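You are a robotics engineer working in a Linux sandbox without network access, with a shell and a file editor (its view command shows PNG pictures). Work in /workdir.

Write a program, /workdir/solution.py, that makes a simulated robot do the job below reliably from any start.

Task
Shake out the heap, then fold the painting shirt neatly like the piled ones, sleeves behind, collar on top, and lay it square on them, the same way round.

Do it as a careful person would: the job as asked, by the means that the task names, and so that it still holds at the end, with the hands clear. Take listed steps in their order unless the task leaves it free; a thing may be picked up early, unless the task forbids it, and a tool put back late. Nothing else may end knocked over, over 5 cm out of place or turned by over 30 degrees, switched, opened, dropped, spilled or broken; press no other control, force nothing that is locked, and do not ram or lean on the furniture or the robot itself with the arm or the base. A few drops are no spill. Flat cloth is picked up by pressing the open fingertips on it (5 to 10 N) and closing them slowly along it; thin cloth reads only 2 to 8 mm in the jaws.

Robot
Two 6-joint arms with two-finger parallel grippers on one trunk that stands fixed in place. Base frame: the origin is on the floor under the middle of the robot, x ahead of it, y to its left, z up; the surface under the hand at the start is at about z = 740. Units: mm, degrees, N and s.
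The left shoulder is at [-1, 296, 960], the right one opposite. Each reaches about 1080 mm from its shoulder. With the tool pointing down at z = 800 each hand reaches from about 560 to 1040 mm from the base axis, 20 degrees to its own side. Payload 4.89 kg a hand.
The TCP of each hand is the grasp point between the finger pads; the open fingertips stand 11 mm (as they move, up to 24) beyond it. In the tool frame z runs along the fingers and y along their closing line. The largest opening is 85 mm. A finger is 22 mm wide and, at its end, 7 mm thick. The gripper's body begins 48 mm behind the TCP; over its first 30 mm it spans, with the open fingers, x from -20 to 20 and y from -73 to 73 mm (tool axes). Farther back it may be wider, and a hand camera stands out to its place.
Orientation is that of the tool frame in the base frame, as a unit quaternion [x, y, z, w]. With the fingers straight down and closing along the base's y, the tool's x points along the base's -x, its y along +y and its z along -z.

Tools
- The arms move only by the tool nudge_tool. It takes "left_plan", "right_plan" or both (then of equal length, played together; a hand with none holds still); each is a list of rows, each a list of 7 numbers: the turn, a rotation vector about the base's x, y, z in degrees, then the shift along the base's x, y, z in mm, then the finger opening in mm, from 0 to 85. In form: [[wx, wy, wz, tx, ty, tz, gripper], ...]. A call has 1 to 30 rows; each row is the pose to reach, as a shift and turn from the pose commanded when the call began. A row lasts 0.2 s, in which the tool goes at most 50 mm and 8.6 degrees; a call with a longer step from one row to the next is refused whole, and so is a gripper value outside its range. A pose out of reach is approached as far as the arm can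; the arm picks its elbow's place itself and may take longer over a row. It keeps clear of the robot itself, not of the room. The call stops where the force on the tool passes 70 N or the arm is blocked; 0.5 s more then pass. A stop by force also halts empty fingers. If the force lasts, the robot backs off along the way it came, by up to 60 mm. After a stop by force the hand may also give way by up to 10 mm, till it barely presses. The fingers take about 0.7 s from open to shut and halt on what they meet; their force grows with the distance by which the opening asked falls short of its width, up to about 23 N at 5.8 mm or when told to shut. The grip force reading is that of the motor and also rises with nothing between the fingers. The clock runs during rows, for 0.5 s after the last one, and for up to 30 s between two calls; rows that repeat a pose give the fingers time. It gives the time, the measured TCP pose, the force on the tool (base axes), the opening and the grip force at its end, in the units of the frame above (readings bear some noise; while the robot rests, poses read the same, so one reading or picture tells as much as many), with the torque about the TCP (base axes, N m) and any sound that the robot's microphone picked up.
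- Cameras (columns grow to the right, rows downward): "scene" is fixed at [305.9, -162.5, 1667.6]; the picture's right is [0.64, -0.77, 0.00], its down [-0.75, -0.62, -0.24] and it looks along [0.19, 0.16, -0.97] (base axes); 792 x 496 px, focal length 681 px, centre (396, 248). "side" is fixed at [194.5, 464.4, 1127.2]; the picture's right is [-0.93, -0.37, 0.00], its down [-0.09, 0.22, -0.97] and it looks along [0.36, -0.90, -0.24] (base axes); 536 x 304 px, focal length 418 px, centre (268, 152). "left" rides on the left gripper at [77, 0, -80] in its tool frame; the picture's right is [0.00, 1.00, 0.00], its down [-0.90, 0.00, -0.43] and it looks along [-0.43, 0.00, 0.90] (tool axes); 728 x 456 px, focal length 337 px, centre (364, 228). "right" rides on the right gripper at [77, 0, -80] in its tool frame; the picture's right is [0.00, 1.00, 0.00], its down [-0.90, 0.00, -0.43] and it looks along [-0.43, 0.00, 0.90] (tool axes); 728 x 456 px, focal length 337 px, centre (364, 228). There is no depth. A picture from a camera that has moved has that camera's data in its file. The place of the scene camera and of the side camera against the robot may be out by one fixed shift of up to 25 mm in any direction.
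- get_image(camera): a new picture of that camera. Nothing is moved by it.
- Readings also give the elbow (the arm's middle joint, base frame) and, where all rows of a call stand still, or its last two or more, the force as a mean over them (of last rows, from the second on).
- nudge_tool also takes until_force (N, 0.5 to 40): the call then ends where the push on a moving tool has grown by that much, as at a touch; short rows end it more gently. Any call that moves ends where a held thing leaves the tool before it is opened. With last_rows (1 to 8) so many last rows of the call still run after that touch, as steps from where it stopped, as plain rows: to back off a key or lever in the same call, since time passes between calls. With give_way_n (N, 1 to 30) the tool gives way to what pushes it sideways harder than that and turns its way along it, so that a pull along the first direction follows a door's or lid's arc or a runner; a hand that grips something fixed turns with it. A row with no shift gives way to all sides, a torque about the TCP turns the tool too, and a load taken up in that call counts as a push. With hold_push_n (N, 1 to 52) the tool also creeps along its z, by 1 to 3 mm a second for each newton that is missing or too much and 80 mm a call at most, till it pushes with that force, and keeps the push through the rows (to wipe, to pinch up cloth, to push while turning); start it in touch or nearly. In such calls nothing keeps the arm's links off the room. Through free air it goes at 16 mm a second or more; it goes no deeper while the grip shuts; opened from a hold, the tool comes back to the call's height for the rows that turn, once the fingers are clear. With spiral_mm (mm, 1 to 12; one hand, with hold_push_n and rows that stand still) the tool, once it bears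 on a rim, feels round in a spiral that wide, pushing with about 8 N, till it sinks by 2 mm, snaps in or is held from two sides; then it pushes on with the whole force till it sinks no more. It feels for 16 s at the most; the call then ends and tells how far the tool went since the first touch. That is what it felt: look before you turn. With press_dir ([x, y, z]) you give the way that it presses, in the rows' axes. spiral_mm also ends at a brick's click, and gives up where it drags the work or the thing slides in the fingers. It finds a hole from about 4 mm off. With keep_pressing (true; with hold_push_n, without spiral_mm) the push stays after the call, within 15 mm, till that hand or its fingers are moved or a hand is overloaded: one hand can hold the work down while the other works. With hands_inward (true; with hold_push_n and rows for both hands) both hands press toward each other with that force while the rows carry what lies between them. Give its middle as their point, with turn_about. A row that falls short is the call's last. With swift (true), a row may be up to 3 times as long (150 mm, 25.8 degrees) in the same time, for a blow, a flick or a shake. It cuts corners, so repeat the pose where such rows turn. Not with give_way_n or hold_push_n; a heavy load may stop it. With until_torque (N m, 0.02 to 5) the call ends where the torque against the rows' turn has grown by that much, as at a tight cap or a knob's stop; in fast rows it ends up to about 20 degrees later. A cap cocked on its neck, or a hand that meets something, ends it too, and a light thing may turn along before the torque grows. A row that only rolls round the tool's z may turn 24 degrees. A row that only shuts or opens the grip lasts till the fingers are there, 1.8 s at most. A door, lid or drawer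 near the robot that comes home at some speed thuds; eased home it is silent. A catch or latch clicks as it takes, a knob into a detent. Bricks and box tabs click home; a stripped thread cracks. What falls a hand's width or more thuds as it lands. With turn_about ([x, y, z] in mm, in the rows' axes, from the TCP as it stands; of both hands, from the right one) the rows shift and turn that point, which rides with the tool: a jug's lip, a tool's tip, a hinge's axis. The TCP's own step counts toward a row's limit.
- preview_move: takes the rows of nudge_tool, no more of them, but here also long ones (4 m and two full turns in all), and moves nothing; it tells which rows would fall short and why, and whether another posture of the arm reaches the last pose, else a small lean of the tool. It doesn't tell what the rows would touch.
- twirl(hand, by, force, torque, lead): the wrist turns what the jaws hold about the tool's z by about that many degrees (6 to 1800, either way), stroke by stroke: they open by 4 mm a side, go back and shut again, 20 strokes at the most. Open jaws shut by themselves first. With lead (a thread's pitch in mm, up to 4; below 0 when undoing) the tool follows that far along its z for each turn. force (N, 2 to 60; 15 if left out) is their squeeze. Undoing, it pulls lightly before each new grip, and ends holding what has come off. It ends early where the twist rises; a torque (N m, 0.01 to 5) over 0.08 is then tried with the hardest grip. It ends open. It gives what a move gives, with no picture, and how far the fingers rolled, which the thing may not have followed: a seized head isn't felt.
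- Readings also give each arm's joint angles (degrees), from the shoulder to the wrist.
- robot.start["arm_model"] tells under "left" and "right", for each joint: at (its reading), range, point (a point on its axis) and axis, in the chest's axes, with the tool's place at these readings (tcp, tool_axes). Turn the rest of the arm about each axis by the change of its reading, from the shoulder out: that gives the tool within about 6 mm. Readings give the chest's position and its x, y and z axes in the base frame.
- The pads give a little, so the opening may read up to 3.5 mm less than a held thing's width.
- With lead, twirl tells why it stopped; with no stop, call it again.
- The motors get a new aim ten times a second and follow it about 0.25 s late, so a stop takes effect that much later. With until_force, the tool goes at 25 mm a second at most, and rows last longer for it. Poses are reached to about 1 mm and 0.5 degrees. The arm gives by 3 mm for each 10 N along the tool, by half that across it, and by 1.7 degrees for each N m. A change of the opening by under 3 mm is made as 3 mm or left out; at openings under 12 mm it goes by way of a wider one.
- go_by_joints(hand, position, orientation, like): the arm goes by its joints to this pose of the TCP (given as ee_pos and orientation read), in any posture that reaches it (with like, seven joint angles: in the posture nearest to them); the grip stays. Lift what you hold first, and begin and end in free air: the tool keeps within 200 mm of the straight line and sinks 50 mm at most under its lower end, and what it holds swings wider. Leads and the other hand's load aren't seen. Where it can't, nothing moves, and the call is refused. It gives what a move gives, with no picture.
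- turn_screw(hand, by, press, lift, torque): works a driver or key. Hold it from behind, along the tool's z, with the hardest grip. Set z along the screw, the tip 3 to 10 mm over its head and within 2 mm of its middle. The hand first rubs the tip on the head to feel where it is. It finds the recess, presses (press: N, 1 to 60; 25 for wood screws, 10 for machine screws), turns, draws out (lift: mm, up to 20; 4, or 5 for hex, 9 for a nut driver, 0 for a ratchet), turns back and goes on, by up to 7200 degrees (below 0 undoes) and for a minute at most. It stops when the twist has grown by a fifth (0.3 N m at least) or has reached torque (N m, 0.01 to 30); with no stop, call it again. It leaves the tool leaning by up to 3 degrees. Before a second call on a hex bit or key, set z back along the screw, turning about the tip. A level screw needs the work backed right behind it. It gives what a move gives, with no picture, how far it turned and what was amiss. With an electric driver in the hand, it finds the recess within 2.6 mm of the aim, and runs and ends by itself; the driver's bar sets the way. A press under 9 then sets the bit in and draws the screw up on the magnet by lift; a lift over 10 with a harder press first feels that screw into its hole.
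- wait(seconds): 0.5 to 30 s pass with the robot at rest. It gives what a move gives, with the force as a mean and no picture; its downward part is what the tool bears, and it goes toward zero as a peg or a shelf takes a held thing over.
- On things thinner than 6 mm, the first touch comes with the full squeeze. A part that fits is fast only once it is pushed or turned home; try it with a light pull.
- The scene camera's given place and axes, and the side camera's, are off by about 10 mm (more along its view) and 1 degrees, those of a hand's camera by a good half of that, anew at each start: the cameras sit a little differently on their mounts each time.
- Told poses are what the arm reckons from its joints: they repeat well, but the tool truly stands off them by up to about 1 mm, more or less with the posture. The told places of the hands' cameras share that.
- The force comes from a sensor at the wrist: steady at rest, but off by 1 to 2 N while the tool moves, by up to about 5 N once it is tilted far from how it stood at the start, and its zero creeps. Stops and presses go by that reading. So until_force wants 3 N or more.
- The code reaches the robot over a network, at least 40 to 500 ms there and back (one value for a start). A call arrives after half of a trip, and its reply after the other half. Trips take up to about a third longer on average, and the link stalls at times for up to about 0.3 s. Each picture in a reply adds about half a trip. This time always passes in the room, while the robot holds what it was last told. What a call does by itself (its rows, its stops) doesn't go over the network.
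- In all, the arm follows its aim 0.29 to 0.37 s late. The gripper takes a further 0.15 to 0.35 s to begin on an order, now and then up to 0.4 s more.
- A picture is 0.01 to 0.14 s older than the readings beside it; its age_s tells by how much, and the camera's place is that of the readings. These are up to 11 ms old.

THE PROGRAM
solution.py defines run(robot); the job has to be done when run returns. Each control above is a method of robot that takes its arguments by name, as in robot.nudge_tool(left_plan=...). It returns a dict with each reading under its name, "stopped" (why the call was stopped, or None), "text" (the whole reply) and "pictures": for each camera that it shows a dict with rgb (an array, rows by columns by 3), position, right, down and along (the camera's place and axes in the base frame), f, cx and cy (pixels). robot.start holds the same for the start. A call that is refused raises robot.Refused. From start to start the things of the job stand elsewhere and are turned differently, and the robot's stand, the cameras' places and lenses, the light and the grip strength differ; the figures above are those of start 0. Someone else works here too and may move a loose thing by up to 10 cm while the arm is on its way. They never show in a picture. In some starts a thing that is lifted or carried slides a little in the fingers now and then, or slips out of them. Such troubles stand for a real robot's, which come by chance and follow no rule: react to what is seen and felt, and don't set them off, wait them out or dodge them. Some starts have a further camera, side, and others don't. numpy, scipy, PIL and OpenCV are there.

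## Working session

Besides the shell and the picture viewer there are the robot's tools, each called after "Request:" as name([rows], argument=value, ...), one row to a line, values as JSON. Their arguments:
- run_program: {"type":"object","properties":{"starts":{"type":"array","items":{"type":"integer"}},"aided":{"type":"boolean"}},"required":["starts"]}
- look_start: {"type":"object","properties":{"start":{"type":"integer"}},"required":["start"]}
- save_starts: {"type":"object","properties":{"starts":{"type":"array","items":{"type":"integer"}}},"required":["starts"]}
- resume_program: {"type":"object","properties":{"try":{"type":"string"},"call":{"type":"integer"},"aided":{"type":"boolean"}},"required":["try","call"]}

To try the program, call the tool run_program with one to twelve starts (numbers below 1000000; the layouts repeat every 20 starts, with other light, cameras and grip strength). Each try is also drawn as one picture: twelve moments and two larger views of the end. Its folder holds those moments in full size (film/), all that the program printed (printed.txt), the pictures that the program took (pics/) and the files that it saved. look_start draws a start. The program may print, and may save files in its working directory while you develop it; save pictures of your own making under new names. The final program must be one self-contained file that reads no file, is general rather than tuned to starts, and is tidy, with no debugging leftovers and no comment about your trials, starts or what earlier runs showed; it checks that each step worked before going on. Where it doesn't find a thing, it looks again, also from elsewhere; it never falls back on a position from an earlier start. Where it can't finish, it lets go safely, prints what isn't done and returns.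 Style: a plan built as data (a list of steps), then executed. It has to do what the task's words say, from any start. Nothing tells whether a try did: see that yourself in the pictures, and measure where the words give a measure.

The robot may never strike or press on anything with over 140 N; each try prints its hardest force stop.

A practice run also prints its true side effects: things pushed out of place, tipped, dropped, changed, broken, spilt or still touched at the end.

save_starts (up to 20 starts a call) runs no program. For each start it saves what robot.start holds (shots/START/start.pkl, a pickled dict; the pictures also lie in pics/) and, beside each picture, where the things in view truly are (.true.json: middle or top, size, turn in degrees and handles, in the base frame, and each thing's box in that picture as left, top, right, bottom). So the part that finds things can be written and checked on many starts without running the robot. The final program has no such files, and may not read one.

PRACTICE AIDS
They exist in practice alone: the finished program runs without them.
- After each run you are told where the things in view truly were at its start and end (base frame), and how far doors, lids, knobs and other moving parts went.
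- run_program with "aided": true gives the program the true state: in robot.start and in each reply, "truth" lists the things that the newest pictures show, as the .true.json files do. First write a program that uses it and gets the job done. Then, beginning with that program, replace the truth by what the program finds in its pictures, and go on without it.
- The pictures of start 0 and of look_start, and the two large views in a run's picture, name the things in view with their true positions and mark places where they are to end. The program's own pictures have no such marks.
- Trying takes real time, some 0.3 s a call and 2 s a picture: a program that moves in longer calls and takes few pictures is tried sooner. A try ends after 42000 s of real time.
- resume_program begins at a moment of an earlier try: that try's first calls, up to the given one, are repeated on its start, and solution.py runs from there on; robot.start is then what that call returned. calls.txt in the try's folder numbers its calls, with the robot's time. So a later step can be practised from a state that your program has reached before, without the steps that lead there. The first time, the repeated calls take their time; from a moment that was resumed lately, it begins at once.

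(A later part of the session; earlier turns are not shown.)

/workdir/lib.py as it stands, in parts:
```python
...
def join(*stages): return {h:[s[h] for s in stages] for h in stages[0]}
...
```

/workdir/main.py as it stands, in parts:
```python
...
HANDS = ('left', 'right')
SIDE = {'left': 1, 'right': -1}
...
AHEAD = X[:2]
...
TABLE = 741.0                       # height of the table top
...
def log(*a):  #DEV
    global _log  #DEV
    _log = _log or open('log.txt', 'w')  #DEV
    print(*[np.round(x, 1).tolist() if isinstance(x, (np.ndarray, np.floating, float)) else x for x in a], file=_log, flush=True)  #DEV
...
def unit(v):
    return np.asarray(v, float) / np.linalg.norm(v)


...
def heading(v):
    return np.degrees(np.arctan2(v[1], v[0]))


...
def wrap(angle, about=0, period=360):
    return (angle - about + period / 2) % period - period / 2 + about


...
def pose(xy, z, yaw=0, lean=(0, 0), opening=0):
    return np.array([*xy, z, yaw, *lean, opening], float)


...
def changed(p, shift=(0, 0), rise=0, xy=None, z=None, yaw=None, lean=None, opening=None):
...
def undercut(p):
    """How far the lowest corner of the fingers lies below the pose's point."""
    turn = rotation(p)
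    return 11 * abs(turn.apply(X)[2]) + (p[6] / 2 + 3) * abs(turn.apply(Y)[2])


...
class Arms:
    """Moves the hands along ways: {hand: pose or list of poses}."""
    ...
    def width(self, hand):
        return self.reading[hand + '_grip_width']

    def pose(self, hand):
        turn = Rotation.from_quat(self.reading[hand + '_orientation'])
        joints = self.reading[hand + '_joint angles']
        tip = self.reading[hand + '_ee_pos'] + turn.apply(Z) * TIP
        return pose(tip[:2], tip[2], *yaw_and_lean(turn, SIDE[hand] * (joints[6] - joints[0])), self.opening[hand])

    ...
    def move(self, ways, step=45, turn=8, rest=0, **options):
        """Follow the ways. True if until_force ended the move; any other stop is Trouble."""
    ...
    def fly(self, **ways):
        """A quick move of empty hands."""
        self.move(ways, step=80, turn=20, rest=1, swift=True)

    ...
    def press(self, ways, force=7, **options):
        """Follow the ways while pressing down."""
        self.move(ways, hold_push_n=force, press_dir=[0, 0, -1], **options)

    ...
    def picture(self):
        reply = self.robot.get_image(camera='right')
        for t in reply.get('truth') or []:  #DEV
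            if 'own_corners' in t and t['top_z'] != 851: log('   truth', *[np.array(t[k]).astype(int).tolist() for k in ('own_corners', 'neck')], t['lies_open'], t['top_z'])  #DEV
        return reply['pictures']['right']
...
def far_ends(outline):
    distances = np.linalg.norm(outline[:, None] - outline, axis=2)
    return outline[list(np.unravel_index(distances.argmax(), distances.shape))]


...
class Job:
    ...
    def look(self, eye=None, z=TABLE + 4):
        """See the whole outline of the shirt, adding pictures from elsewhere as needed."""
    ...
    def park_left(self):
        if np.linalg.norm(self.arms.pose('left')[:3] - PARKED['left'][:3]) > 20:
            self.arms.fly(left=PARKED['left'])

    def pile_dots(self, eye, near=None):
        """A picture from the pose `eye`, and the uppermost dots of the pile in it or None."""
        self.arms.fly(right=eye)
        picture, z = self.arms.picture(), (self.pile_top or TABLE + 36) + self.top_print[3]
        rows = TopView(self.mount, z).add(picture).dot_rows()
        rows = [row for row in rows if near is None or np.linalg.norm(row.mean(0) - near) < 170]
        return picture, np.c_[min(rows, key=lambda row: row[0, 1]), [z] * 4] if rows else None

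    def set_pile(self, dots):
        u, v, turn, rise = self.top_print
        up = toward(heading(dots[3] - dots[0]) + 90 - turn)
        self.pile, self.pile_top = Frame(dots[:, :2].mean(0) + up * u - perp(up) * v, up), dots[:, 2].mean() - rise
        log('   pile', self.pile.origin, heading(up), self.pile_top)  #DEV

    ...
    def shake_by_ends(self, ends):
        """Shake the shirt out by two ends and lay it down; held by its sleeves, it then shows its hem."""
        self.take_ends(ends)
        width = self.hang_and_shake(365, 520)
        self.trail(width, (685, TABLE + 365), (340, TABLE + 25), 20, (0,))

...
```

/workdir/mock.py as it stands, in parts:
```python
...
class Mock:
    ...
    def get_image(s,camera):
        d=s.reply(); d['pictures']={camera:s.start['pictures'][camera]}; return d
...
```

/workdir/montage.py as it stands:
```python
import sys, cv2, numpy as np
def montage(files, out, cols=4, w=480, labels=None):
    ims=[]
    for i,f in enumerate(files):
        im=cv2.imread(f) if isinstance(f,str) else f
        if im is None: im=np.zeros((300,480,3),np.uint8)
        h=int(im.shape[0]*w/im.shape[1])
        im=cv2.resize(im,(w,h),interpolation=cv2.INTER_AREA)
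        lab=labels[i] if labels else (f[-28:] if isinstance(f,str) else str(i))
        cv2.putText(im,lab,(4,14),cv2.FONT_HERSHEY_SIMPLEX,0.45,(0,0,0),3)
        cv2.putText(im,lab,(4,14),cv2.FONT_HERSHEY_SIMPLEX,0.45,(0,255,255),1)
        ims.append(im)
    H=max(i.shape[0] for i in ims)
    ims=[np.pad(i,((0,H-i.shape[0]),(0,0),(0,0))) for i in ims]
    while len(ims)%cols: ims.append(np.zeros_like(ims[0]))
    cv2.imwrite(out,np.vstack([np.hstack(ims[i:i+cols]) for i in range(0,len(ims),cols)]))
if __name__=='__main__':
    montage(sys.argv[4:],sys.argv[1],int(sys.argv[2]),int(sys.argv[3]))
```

```bash
cd /workdir && cp main.py main_v3.py && cat > exp_pinch.py <<'EOF'

def run(robot):
    job = Job(robot); arms = job.arms
    job.park_left()
    job.set_pile(job.pile_dots(pose((490, -520), 1120, lean=(15, 0), opening=85))[1])
    def own():
        for t in robot.get_image(camera='right')['truth']:
            if 'own_corners' in t and t['top_z'] != 851: return np.array(t['own_corners'])[:, :2]
    def pinch(grips, v):
        arms.move({h: [changed(p, rise=undercut(p) + r) for r in (35, 4)] for h, p in grips.items()})
        t0 = arms.reading['time']
        def now(): return {h: arms.pose(h) for h in grips}
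        slow = (32, 28, 24, 20, 16, 12, 0)
        def settle(force):
            arms.press({h: [p] * 10 for h, p in now().items()}, force=force)
            log('      settled', *[f"{arms.pose(h)[2]:.1f} {arms.reading[h+'_wrist_force'][2]}" for h in HANDS], arms.reading['time'] - t0)
        if v == 'A': arms.press({h: [p, p, changed(p, opening=0)] for h, p in now().items()})
        if v == 'C': arms.press({h: [p, p] + [changed(p, opening=o) for o in slow] for h, p in now().items()})
        if v == 'D': settle(7); arms.press({h: [changed(p, opening=o) for o in slow] for h, p in now().items()})
        if v == 'E': settle(5); arms.move({h: [changed(p, rise=1), changed(p, rise=2, opening=0)] for h, p in now().items()}, rest=3)
        if v == 'F': settle(5); arms.move({h: [changed(p, rise=(36 - o) / 18, opening=o) for o in slow] for h, p in now().items()}, rest=1)
        if v == 'G': settle(5); arms.press({h: [changed(p, opening=0)] for h, p in now().items()}, force=5)
        if v == 'H': arms.press({h: [p] * 3 + [changed(p, opening=0)] for h, p in now().items()}, force=4)
        return t0
    old = Arms.pinch
    Arms.pinch = lambda s, grips, *a: pinch(grips, 'A')
    job.look()
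    job.shake_by_ends(sorted(far_ends(job.outline), key=lambda p: -p[1]))
    job.look()
    c = own()
    ends = sorted(c[2:], key=lambda p: -p[1])
    line = unit(ends[0] - ends[1]); turn = wrap(heading(line) - 90)
    rolls = {'left': -90, 'right': -90}
    arms.fly(**{h: pose((450, SIDE[h] * 230), 990, turn + rolls[h], opening=36) for h in HANDS})
    order = 'ACDEFGH'
    for i in range(14):
        v = order[(i + job.n) % 7]
        grips = {h: pose(end - line * SIDE[h] * (2 + 4 * i) + AHEAD * 2 * i, TABLE + 2, turn + rolls[h], line * SIDE[h] * 12, 36) for h, end in zip(HANDS, ends)}
        try:
            t0 = pinch(grips, v)
            log('R', v, i, 'ok', *[f"{arms.width(h)} {arms.pose(h)[2]:.1f} {arms.reading[h+'_wrist_force'][2]}" for h in HANDS], arms.reading['time'] - t0)
        except Trouble as t:
            log('R', v, i, 'STOP', str(t)[:90])
        try:
            arms.move({h: [changed(arms.pose(h), rise=6), changed(arms.pose(h), rise=9, opening=36)] for h in HANDS}, rest=2)
        except Trouble as t:
            log('R', 'release', i, 'STOP', str(t)[:90])
EOF
cat main.py exp_pinch.py > solution.py && python3 -c "import ast;ast.parse(open('/workdir/solution.py').read())"
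```

```text
(no output)
```

Request:
run_program(starts=[69,42,20,37,58,76,1,2,3,4,5,7], aided=true)

```text
start 69: the program ran to its end; ended at 241 s after 72 calls; force stops 1, the hardest at 120 N; side effects: none; picture: runs/028_start69/film.png
truly, at the start (base frame, mm): yellow painting shirt middle [417.0, -129.0, 772.0], its own corners (two of the hem, then the upper outer ends) [[496.0, -124.0, 741.0], [424.0, -133.0, 741.0], [368.0, -31.0, 741.0], [472.0, -206.0, 741.0]], the middle of its top edge [333.0, -107.0, 745.0], 20% lying open; folded painting shirt middle [329.0, -493.0, 771.0], turned -82.0 degrees; folded painting shirt middle [341.0, -483.0, 750.0], turned -85.0 degrees
truly, at the end (base frame, mm): yellow painting shirt middle [405.0, -3.0, 749.0], its own corners (two of the hem, then the upper outer ends) [[578.0, -143.0, 743.0], [584.0, 151.0, 742.0], [366.0, 215.0, 751.0], [359.0, -229.0, 761.0]], the middle of its top edge [403.0, 2.0, 742.0], 64% lying open

start 42: the program ran to its end; ended at 192 s after 72 calls; force stops 2, the hardest at 100 N; side effects: shirt is still touched; picture: runs/028_start42/film.png
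truly, at the start (base frame, mm): yellow painting shirt middle [417.0, -129.0, 772.0], its own corners (two of the hem, then the upper outer ends) [[496.0, -124.0, 741.0], [424.0, -133.0, 741.0], [368.0, -31.0, 741.0], [472.0, -206.0, 741.0]], the middle of its top edge [333.0, -107.0, 745.0], 20% lying open; folded painting shirt middle [403.0, -513.0, 771.0], turned -56.0 degrees; folded painting shirt middle [408.0, -508.0, 750.0], turned -59.0 degrees
truly, at the end (base frame, mm): yellow painting shirt middle [407.0, -10.0, 748.0], its own corners (two of the hem, then the upper outer ends) [[574.0, -165.0, 742.0], [576.0, 142.0, 746.0], [364.0, 217.0, 752.0], [346.0, -223.0, 744.0]], the middle of its top edge [389.0, 7.0, 742.0], 62% lying open; folded painting shirt middle [408.0, -508.0, 750.0], turned -59.0 degrees; folded painting shirt middle [403.0, -513.0, 771.0], turned -56.0 degrees

start 20: the program ran to its end; ended at 202 s after 72 calls; force stops 0; side effects: none; picture: runs/028_start20/film.png
truly, at the start (base frame, mm): yellow painting shirt middle [467.0, -179.0, 772.0], its own corners (two of the hem, then the upper outer ends) [[546.0, -174.0, 741.0], [474.0, -183.0, 741.0], [418.0, -81.0, 741.0], [522.0, -256.0, 741.0]], the middle of its top edge [383.0, -157.0, 745.0], 20% lying open; folded painting shirt middle [446.0, -648.0, 771.0], turned -104.0 degrees; folded painting shirt middle [456.0, -648.0, 750.0], turned -107.0 degrees
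truly, at the end (base frame, mm): yellow painting shirt middle [403.0, 39.0, 749.0], its own corners (two of the hem, then the upper outer ends) [[551.0, -149.0, 742.0], [597.0, 166.0, 743.0], [381.0, 280.0, 748.0], [323.0, -174.0, 751.0]], the middle of its top edge [401.0, 49.0, 742.0], 65% lying open

start 37: the program ran to its end; ended at 173 s after 72 calls; force stops 0; side effects: none; picture: runs/028_start37/film.png
truly, at the start (base frame, mm): yellow painting shirt middle [417.0, -129.0, 772.0], its own corners (two of the hem, then the upper outer ends) [[496.0, -125.0, 741.0], [424.0, -133.0, 741.0], [368.0, -31.0, 741.0], [472.0, -206.0, 741.0]], the middle of its top edge [333.0, -107.0, 745.0], 20% lying open; folded painting shirt middle [358.0, -544.0, 771.0], turned -75.0 degrees; folded painting shirt middle [368.0, -532.0, 750.0], turned -77.0 degrees
truly, at the end (base frame, mm): yellow painting shirt middle [408.0, -32.0, 749.0], its own corners (two of the hem, then the upper outer ends) [[595.0, -155.0, 742.0], [572.0, 154.0, 746.0], [325.0, 188.0, 741.0], [371.0, -268.0, 755.0]], the middle of its top edge [408.0, -29.0, 742.0], 66% lying open; folded painting shirt middle [368.0, -532.0, 750.0], turned -77.0 degrees; folded painting shirt middle [358.0, -544.0, 771.0], turned -75.0 degrees

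start 58: the program ran to its end; ended at 257 s after 72 calls; force stops 1, the hardest at 70 N; side effects: shirt is still touched; picture: runs/028_start58/film.png
truly, at the start (base frame, mm): yellow painting shirt middle [417.0, -229.0, 772.0], its own corners (two of the hem, then the upper outer ends) [[496.0, -224.0, 741.0], [424.0, -233.0, 741.0], [368.0, -131.0, 741.0], [472.0, -306.0, 741.0]], the middle of its top edge [333.0, -207.0, 745.0], 20% lying open; folded painting shirt middle [400.0, -629.0, 771.0], turned -80.0 degrees; folded painting shirt middle [411.0, -617.0, 750.0], turned -82.0 degrees
truly, at the end (base frame, mm): yellow painting shirt middle [406.0, -18.0, 748.0], its own corners (two of the hem, then the upper outer ends) [[600.0, -121.0, 743.0], [547.0, 182.0, 749.0], [323.0, 192.0, 748.0], [388.0, -259.0, 760.0]], the middle of its top edge [407.0, -26.0, 742.0], 65% lying open; folded painting shirt middle [411.0, -617.0, 750.0], turned -82.0 degrees; folded painting shirt middle [400.0, -629.0, 771.0], turned -80.0 degrees

start 76: the program ran to its end; ended at 302 s after 72 calls; force stops 3, the hardest at 77 N; side effects: shirt is still touched; picture: runs/028_start76/film.png
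truly, at the start (base frame, mm): yellow painting shirt middle [417.0, -129.0, 772.0], its own corners (two of the hem, then the upper outer ends) [[496.0, -124.0, 741.0], [424.0, -133.0, 741.0], [368.0, -31.0, 741.0], [472.0, -206.0, 741.0]], the middle of its top edge [333.0, -107.0, 745.0], 20% lying open; folded painting shirt middle [416.0, -636.0, 771.0], turned -98.0 degrees; folded painting shirt middle [426.0, -640.0, 750.0], turned -101.0 degrees
truly, at the end (base frame, mm): yellow painting shirt middle [401.0, 46.0, 748.0], its own corners (two of the hem, then the upper outer ends) [[541.0, -152.0, 742.0], [615.0, 155.0, 742.0], [353.0, 295.0, 744.0], [332.0, -164.0, 760.0]], the middle of its top edge [393.0, 58.0, 742.0], 66% lying open

start 1: the program ran to its end; ended at 208 s after 72 calls; force stops 4, the hardest at 88 N; side effects: none; picture: runs/028_start1/film.png
truly, at the start (base frame, mm): yellow painting shirt middle [417.0, -129.0, 772.0], its own corners (two of the hem, then the upper outer ends) [[496.0, -124.0, 741.0], [424.0, -133.0, 741.0], [368.0, -31.0, 741.0], [472.0, -206.0, 741.0]], the middle of its top edge [333.0, -107.0, 745.0], 20% lying open; folded painting shirt middle [409.0, -575.0, 771.0], turned -74.0 degrees; folded painting shirt middle [419.0, -563.0, 750.0], turned -77.0 degrees
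truly, at the end (base frame, mm): yellow painting shirt middle [408.0, 28.0, 748.0], its own corners (two of the hem, then the upper outer ends) [[588.0, -131.0, 742.0], [574.0, 186.0, 744.0], [378.0, 259.0, 751.0], [333.0, -200.0, 750.0]], the middle of its top edge [410.0, 23.0, 742.0], 65% lying open; folded painting shirt middle [419.0, -563.0, 750.0], turned -77.0 degrees; folded painting shirt middle [409.0, -575.0, 771.0], turned -74.0 degrees

start 2: the program ran to its end; ended at 208 s after 72 calls; force stops 2, the hardest at 104 N; side effects: shirt is still touched; picture: runs/028_start2/film.png
truly, at the start (base frame, mm): yellow painting shirt middle [417.0, -129.0, 772.0], its own corners (two of the hem, then the upper outer ends) [[496.0, -125.0, 741.0], [424.0, -133.0, 741.0], [368.0, -31.0, 741.0], [472.0, -206.0, 741.0]], the middle of its top edge [333.0, -107.0, 745.0], 20% lying open; folded painting shirt middle [403.0, -513.0, 771.0], turned -56.0 degrees; folded painting shirt middle [408.0, -508.0, 750.0], turned -59.0 degrees
truly, at the end (base frame, mm): yellow painting shirt middle [403.0, -32.0, 748.0], its own corners (two of the hem, then the upper outer ends) [[605.0, -135.0, 742.0], [540.0, 166.0, 750.0], [311.0, 181.0, 747.0], [402.0, -250.0, 751.0]], the middle of its top edge [404.0, -33.0, 742.0], 66% lying open; folded painting shirt middle [408.0, -508.0, 750.0], turned -59.0 degrees; folded painting shirt middle [403.0, -513.0, 771.0], turned -56.0 degrees

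start 3: the program ran to its end; ended at 211 s after 72 calls; force stops 2, the hardest at 70 N; side effects: none; picture: runs/028_start3/film.png
truly, at the start (base frame, mm): yellow painting shirt middle [417.0, -129.0, 772.0], its own corners (two of the hem, then the upper outer ends) [[496.0, -124.0, 741.0], [424.0, -133.0, 741.0], [368.0, -31.0, 741.0], [472.0, -206.0, 741.0]], the middle of its top edge [333.0, -107.0, 745.0], 20% lying open; folded painting shirt middle [382.0, -560.0, 771.0], turned -75.0 degrees; folded painting shirt middle [392.0, -548.0, 750.0], turned -78.0 degrees
truly, at the end (base frame, mm): yellow painting shirt middle [405.0, -25.0, 749.0], its own corners (two of the hem, then the upper outer ends) [[599.0, -145.0, 742.0], [548.0, 171.0, 745.0], [341.0, 183.0, 741.0], [378.0, -263.0, 754.0]], the middle of its top edge [400.0, -27.0, 742.0], 64% lying open; folded painting shirt middle [392.0, -548.0, 750.0], turned -78.0 degrees; folded painting shirt middle [382.0, -560.0, 771.0], turned -75.0 degrees

start 4: the program ran to its end; ended at 174 s after 72 calls; force stops 2, the hardest at 79 N; side effects: none; picture: runs/028_start4/film.png
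truly, at the start (base frame, mm): yellow painting shirt middle [417.0, -129.0, 772.0], its own corners (two of the hem, then the upper outer ends) [[496.0, -124.0, 741.0], [424.0, -133.0, 741.0], [368.0, -31.0, 741.0], [472.0, -206.0, 741.0]], the middle of its top edge [333.0, -107.0, 745.0], 20% lying open; folded painting shirt middle [355.0, -460.0, 771.0], turned -85.0 degrees; folded painting shirt middle [367.0, -452.0, 750.0], turned -87.0 degrees
truly, at the end (base frame, mm): yellow painting shirt middle [403.0, -5.0, 748.0], its own corners (two of the hem, then the upper outer ends) [[605.0, -119.0, 742.0], [545.0, 191.0, 749.0], [325.0, 206.0, 749.0], [389.0, -237.0, 758.0]], the middle of its top edge [397.0, -12.0, 742.0], 66% lying open; folded painting shirt middle [367.0, -452.0, 750.0], turned -87.0 degrees; folded painting shirt middle [355.0, -460.0, 771.0], turned -85.0 degrees

start 5: the program ran to its end; ended at 173 s after 72 calls; force stops 0; side effects: shirt is still touched; picture: runs/028_start5/film.png
truly, at the start (base frame, mm): yellow painting shirt middle [473.0, -211.0, 772.0], its own corners (two of the hem, then the upper outer ends) [[394.0, -215.0, 741.0], [466.0, -207.0, 741.0], [523.0, -309.0, 741.0], [418.0, -134.0, 741.0]], the middle of its top edge [557.0, -233.0, 745.0], 20% lying open; folded painting shirt middle [466.0, -688.0, 771.0], turned -114.0 degrees; folded painting shirt middle [475.0, -684.0, 750.0], turned -117.0 degrees
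truly, at the end (base frame, mm): yellow painting shirt middle [394.0, 22.0, 748.0], its own corners (two of the hem, then the upper outer ends) [[590.0, 118.0, 742.0], [520.0, -167.0, 742.0], [380.0, -175.0, 747.0], [371.0, 257.0, 743.0]], the middle of its top edge [406.0, 27.0, 746.0], 62% lying open

start 7: the program crashed; ended at 29 s after 14 calls; force stops 0; side effects: shirt is still touched; picture: runs/028_start7/film.png
truly, at the start (base frame, mm): yellow painting shirt middle [423.0, -111.0, 772.0], its own corners (two of the hem, then the upper outer ends) [[344.0, -115.0, 741.0], [416.0, -107.0, 741.0], [472.0, -209.0, 741.0], [368.0, -34.0, 741.0]], the middle of its top edge [507.0, -133.0, 745.0], 20% lying open; folded painting shirt middle [356.0, -473.0, 771.0], turned -92.0 degrees; folded painting shirt middle [366.0, -472.0, 750.0], turned -95.0 degrees
truly, at the end (base frame, mm): yellow painting shirt middle [494.0, -226.0, 850.0], its own corners (two of the hem, then the upper outer ends) [[444.0, -126.0, 742.0], [475.0, -298.0, 778.0], [494.0, -258.0, 1091.0], [561.0, -199.0, 741.0]], the middle of its top edge [447.0, -270.0, 866.0], 17% lying open; folded painting shirt middle [356.0, -473.0, 771.0], turned -92.0 degrees
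Traceback (most recent call last):
  File "solution.py", line 1106, in run
    job.shake_by_ends(sorted(far_ends(job.outline), key=lambda p: -p[1]))
    ~~~~~~~~~~~~~~~~~^^^^^^^^^^^^^^^^^^^^^^^^^^^^^^^^^^^^^^^^^^^^^^^^^^^^
  File "solution.py", line 712, in shake_by_ends
    width = self.hang_and_shake(365, 520)
  File "solution.py", line 689, in hang_and_shake
    arms.check_hold()
    ~~~~~~~~~~~~~~~^^
  File "solution.py", line 296, in check_hold
    raise Trouble('the cloth slipped out of the fingers')
<run_path>.Trouble: the cloth slipped out of the fingers
```

```bash
cd /workdir; python3 - <<'EOF'
import glob,re,collections,numpy as np
R=collections.defaultdict(list)
for f in sorted(glob.glob('runs/028_*/log.txt')):
    L=open(f).read().splitlines()
    for i,l in enumerate(L):
        if l.startswith('R '):
            w=l.split(); R[w[1]].append((f.split('start')[1].split('/')[0],w[2],w[3],w[4:], L[i-1] if 'settled' in L[i-1] else (L[i-2] if 'settled' in L[i-2] and 'STOPPED' in L[i-1] else '')))
for v in sorted(R):
    ok=[r for r in R[v] if r[2]=='ok']; st=[r for r in R[v] if r[2]=='STOP']
    print(v,'ok',len(ok),'stop',len(st),[(r[0],r[1],re.findall(r'row \d+|\d+ N',' '.join(r[3]))) for r in st])
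    if ok:
        a=np.array([[float(x) for x in r[3]] for r in ok])
        w=np.r_[a[:,0],a[:,3]]; F=np.r_[a[:,2],a[:,5]]
        print('   widths',np.sort(w).round(1).tolist()); print('   F end',np.percentile(F,[0,25,50,75,100]).round(1),'time',np.percentile(a[:,6],[0,50,100]).round(1))
        s=[[float(x) for x in r[4].split()[1:]] for r in ok if r[4]]
        if s: s=np.array(s); print('   settled F',np.percentile(np.r_[s[:,1],s[:,3]],[0,25,50,75,100]),'z',np.percentile(np.r_[s[:,0],s[:,2]],[0,50,100]),'t',np.percentile(s[:,4],[0,50,100]))
EOF
```

```text
A ok 21 stop 1 [('69', '1', ['row 3', '120 N'])]
   widths [2.8, 3.1, 3.1, 3.2, 3.2, 3.3, 3.6, 3.6, 3.6, 3.6, 3.7, 3.7, 3.9, 3.9, 3.9, 4.0, 4.0, 4.0, 4.4, 4.4, 4.8, 4.8, 4.8, 4.8, 5.2, 5.2, 5.2, 5.3, 5.3, 5.3, 5.5, 5.6, 5.6, 5.6, 5.6, 5.6, 5.9, 6.3, 6.4, 6.5, 7.2, 7.2]
   F end [ 0.   3.4  5.8  6.9 21.7] time [2.3 2.7 6.3]
C ok 17 stop 5 [('1', '0', ['row 9', '73 N']), ('3', '5', ['row 9', '70 N']), ('42', '1', ['row 8', '70 N']), ('76', '2', ['row 9', '70 N']), ('76', '9', ['row 9', '77 N'])]
   widths [3.7, 3.7, 3.7, 3.9, 4.0, 4.0, 4.0, 4.4, 4.4, 4.4, 4.4, 4.8, 4.8, 4.8, 4.8, 4.8, 5.2, 5.2, 5.2, 5.3, 5.3, 5.6, 5.9, 5.9, 5.9, 5.9, 6.0, 6.3, 6.3, 6.4, 6.5, 6.8, 6.9, 7.2]
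   F end [ 1.5  3.   5.3  9.2 24.9] time [ 3.3  9.3 22.9]
D ok 18 stop 4 [('1', '1', ['row 6', '70 N']), ('42', '2', ['row 7', '100 N']), ('58', '0', ['row 7', '70 N']), ('76', '3', ['row 7', '70 N'])]
   widths [3.3, 3.6, 3.6, 3.6, 3.9, 4.0, 4.0, 4.0, 4.0, 4.1, 4.3, 4.4, 4.4, 4.8, 4.8, 4.8, 4.8, 4.8, 4.8, 4.8, 4.8, 4.8, 4.8, 4.8, 5.3, 5.6, 5.9, 5.9, 5.9, 5.9, 6.0, 6.0, 6.3, 6.4, 6.8, 6.9]
   F end [ 1.5  3.1  6.5  9.2 21.9] time [ 6.3 13.6 26.6]
   settled F [ 3.     6.275  6.9    7.325 10.7  ] z [741.1  742.55 743.6 ] t [2.7 2.8 3. ]
E ok 22 stop 0 []
   widths [2.9, 2.9, 3.3, 3.6, 3.6, 3.6, 3.6, 3.6, 3.6, 3.6, 3.6, 3.9, 4.0, 4.0, 4.0, 4.1, 4.4, 4.4, 4.4, 4.7, 4.7, 4.8, 4.8, 5.2, 5.2, 5.3, 5.3, 5.5, 5.5, 5.5, 5.5, 5.5, 5.6, 5.6, 5.6, 5.6, 5.6, 5.9, 6.0, 6.0, 6.3, 6.4, 6.4, 6.9]
   F end [ 0.6  1.7  2.7  3.6 31.7] time [4.4 4.8 5.7]
   settled F [1.    3.475 4.25  6.    7.9  ] z [741.1  742.55 744.1 ] t [2.7 2.8 3. ]
F ok 19 stop 3 [('1', '3', ['row 7', '88 N']), ('3', '1', ['row 6', '70 N']), ('4', '0', ['row 3', '70 N'])]
   widths [3.6, 3.9, 4.0, 4.0, 4.0, 4.3, 4.3, 4.4, 4.4, 4.4, 4.4, 4.4, 4.4, 4.7, 4.8, 4.8, 4.8, 4.8, 4.8, 4.8, 4.8, 5.2, 5.2, 5.2, 5.2, 5.2, 5.3, 5.3, 5.3, 5.9, 5.9, 6.3, 6.4, 6.4, 6.5, 6.8, 6.9, 7.2]
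   F end [ 0.2  1.6  3.2  3.9 15.8] time [ 7.2 13.1 38.9]
   settled F [0.1  3.7  4.65 5.55 6.9 ] z [741.   742.75 744.3 ] t [2.7 2.9 3.5]
G ok 19 stop 3 [('1', '4', ['row 1', '70 N']), ('2', '3', ['row 1', '104 N']), ('4', '1', ['row 1', '79 N'])]
   widths [3.2, 3.3, 3.6, 3.6, 3.6, 3.9, 3.9, 4.0, 4.0, 4.3, 4.3, 4.4, 4.4, 4.8, 4.8, 4.8, 5.0, 5.2, 5.2, 5.2, 5.2, 5.3, 5.3, 5.3, 5.3, 5.5, 5.6, 5.6, 5.9, 5.9, 6.0, 6.0, 6.3, 6.4, 6.4, 6.5, 6.5, 6.8]
   F end [ 1.8  3.2  4.6  5.4 19.2] time [4.2 5.3 8.8]
   settled F [0.5   3.2   3.95  5.125 6.7  ] z [740.7  742.75 744.3 ] t [2.7 2.8 3.1]
H ok 22 stop 0 []
   widths [2.2, 2.4, 2.5, 2.8, 2.9, 3.0, 3.1, 3.1, 3.3, 3.6, 3.6, 3.7, 3.7, 3.7, 3.9, 4.0, 4.0, 4.0, 4.0, 4.0, 4.3, 4.3, 4.4, 4.4, 4.8, 4.8, 4.8, 4.8, 4.8, 5.2, 5.2, 5.3, 5.3, 5.3, 5.3, 5.5, 5.6, 5.6, 5.6, 5.6, 6.0, 6.0, 7.2, 7.3]
   F end [2.3 3.2 3.6 4.2 9.6] time [2.6 3.5 6.6]
release ok 0 stop 1 [('2', '3', ['row 1', '70 N'])]
```

```bash
cd /workdir && for n in 1 76 42 4 2; do echo "## $n"; grep -E "^R |settled|STOPPED" runs/028_start$n/log.txt | sed -e 's/stopped in //; s/the force on the tool passed its limit//; s/(the readin.*l:/ l:/' | grep -v "^R . [0-9]* STOP" | head -15 | cut -c1-170; done
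```

```text
## 1
[STOPPED] t=63.4 row 9 (left hand):  at 73 N  l:[350, 261, 743, -94, 1, 12] F[-0.3, -0.1, 1.3] g3.6 r:[317, -194, 743, -94, -1, -12] F[-0.4, 0.4, 3.2] g3.6
      settled 741.2 7.5 741.1 6.4 2.8
[STOPPED] t=83.3 row 6 (right hand):  at 70 N  l:[351, 256, 743, -94, 1, 12] F[-1.0, -0.3, 1.2] g11.6 r:[318, -190, 742, -94, -1, -12] F[-0.3, 0.2, 2.2] g12.0
      settled 741.2 6.4 741.4 3.4 2.8
R E 2 ok 3.6 742.3 3.4 4.0 742.5 3.4 4.8
      settled 741.4 4.0 741.2 5.8 2.8
[STOPPED] t=105.0 row 7 (right hand):  at 88 N  l:[353, 247, 743, -94, 1, 12] F[-1.1, -0.1, 1.8] g4.4 r:[323, -182, 743, -94, -1, -12] F[1.6, 0.8, 1.5] g4.8
      settled 742.3 4.3 741.0 3.9 2.8
[STOPPED] t=112.6 row 1 (right hand):  at 70 N  l:[355, 244, 744, -94, 1, 12] F[-1.6, -0.3, 4.1] g5.2 r:[325, -178, 743, -94, -1, -12] F[0.3, -0.1, 0.7] g4.4
R H 5 ok 4.8 744.0 3.2 4.4 743.5 5.8 3.0
R A 6 ok 5.2 743.6 4.5 4.8 742.3 5.5 2.5
R C 7 ok 5.2 744.3 4.4 4.8 743.6 1.5 7.6
      settled 742.7 6.3 742.7 3.0 2.7
R D 8 ok 6.0 744.5 3.0 4.8 743.4 21.4 25.5
      settled 742.6 7.6 742.9 3.7 2.8
## 76
R H 0 ok 2.4 746.9 3.2 2.9 745.6 3.4 3.7
R A 1 ok 3.6 744.5 6.8 3.1 742.9 6.8 2.9
[STOPPED] t=89.8 row 9 (left hand):  at 70 N  l:[339, 276, 742, -94, 1, 12] F[0.2, 0.5, 1.0] g4.8 r:[309, -145, 742, -94, -1, -12] F[-0.6, -0.3, 1.3] g4.0
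      settled 740.9 1.7 741.4 7.3 2.9
[STOPPED] t=118.7 row 7 (left hand):  at 70 N  l:[341, 272, 742, -94, 1, 12] F[0.3, 0.1, 0.9] g4.8 r:[312, -140, 743, -94, -1, -12] F[0.1, 1.3, 3.4] g4.8
      settled 743.0 1.2 743.8 1.2 2.9
R E 4 ok 4.0 744.8 1.0 4.0 745.4 1.8 4.7
      settled 743.2 0.1 743.2 1.4 2.8
R F 5 ok 5.2 745.1 0.6 4.3 745.9 1.3 38.9
      settled 743.7 0.5 744.0 2.9 2.8
R G 6 ok 4.3 742.3 5.2 5.2 744.2 6.3 8.7
R H 7 ok 4.0 746.4 3.0 4.3 744.7 3.4 3.9
R A 8 ok 4.0 744.6 7.3 6.5 744.3 3.4 6.2
[STOPPED] t=216.8 row 9 (left hand):  at 77 N  l:[352, 249, 743, -94, 1, 12] F[1.1, -0.9, 2.1] g4.8 r:[326, -116, 744, -94, -1, -12] F[-0.5, 0.2, 4.3] g6.0
      settled 741.9 10.7 742.9 5.9 2.8
## 42
R A 0 ok 2.8 742.8 9.3 3.6 743.2 5.3 2.6
[STOPPED] t=61.1 row 8 (right hand):  at 70 N  l:[354, 227, 743, -93, 1, 12] F[-0.4, 0.2, 1.4] g11.6 r:[333, -214, 742, -93, -1, -12] F[-0.8, -0.5, 7.3] g11.6
      settled 741.0 7.3 741.8 3.3 3.0
[STOPPED] t=70.8 row 7 (right hand):  at 100 N  l:[356, 223, 743, -93, 1, 12] F[0.0, 0.3, 2.4] g4.4 r:[336, -210, 744, -93, -1, -12] F[2.3, 1.3, 2.4] g5.2
      settled 741.6 6.0 741.2 3.7 3.0
R E 3 ok 3.6 743.1 3.2 4.4 742.8 1.2 5.0
      settled 742.0 4.4 742.2 3.8 2.9
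R F 4 ok 4.4 743.3 7.7 5.2 744.1 1.3 15.8
      settled 742.0 4.6 742.1 4.1 3.0
R G 5 ok 3.6 742.9 17.7 5.6 744.0 1.8 4.8
R H 6 ok 3.6 743.8 3.6 6.0 744.9 3.2 3.2
R A 7 ok 3.2 743.4 5.2 6.4 744.7 5.3 2.8
R C 8 ok 4.4 742.9 24.9 7.2 744.8 1.6 9.8
      settled 741.7 7.1 743.0 7.0 3.0
R D 9 ok 3.6 742.7 21.9 6.8 744.6 2.7 12.2
## 4
      settled 741.2 5.8 741.9 4.0 2.8
[STOPPED] t=53.3 row 3 (left hand):  at 70 N  l:[300, 202, 742, -82, -2, 12] F[0.0, 0.7, -0.1] g22.3 r:[361, -237, 743, -82, 2, -12] F[0.1, -0.6, 1.7] g22.3
      settled 740.8 6.3 741.2 3.4 2.7
[STOPPED] t=60.6 row 1 (left hand):  at 79 N  l:[302, 197, 743, -82, -2, 12] F[0.9, 0.0, 0.0] g3.9 r:[362, -234, 743, -82, 2, -12] F[-0.1, 0.1, 1.7] g4.4
R H 2 ok 3.7 743.6 2.7 3.7 743.4 5.0 2.7
R A 3 ok 3.9 743.2 21.7 3.7 744.1 1.2 2.7
R C 4 ok 4.4 743.7 1.8 3.7 742.6 9.2 15.5
      settled 742.6 6.8 741.2 6.3 2.8
R D 5 ok 4.4 744.2 3.7 4.8 742.6 6.9 11.9
      settled 742.6 6.2 741.5 3.1 2.8
R E 6 ok 4.4 743.9 2.6 5.5 742.7 1.8 5.2
      settled 742.8 4.7 741.0 5.2 2.7
R F 7 ok 4.8 744.5 2.8 5.3 742.6 3.4 9.1
      settled 744.0 3.8 742.2 3.1 2.7
R G 8 ok 5.3 744.9 4.8 5.3 743.2 3.9 5.3
## 2
      settled 741.2 3.3 741.9 6.7 2.9
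R D 0 ok 3.6 742.5 5.6 3.6 743.4 4.3 22.1
      settled 741.6 1.0 741.3 3.5 3.0
R E 1 ok 2.9 743.4 0.8 3.6 742.4 1.4 5.7
      settled 742.4 4.2 741.0 3.4 2.9
R F 2 ok 4.0 743.5 3.8 4.0 741.9 3.2 20.9
      settled 742.6 4.0 741.1 4.1 3.0
[STOPPED] t=111.2 row 1 (right hand):  at 104 N  l:[299, 159, 744, -81, -2, 12] F[-0.5, -0.4, 1.5] g3.6 r:[363, -259, 742, -81, 2, -12] F[-4.4, -3.4, 25.1] g4.0
[STOPPED] t=112.4 row 1 (right hand):  at 70 N  l:[300, 159, 744, -81, -2, 12] F[-0.2, -0.7, 1.9] g3.6 r:[363, -258, 742, -81, 2, -12] F[-0.3, -0.4, -0.1] g4.0
R release 3 STOP row 1 (right hand):  at 70 N (the reading
R H 4 ok 3.1 744.2 3.7 4.0 744.6 3.0 3.8
R A 5 ok 3.6 744.2 7.5 4.0 742.8 5.9 2.4
R C 6 ok 4.8 744.3 6.1 4.8 742.3 9.1 9.2
      settled 743.0 6.3 741.4 5.7 3.0
R D 7 ok 4.3 743.9 15.4 4.8 743.2 1.5 7.3
```

```bash
cd /workdir && python3 - <<'EOF'
from montage import montage
fs=['runs/027_start69/top03.jpg','runs/027_start42/top03.jpg','runs/027_start69/top01.jpg','runs/027_start73/top03.jpg']
montage(fs,'tmp/m.png',2,600,[f[9:] for f in fs])
EOF
```

```text
(no output)
```

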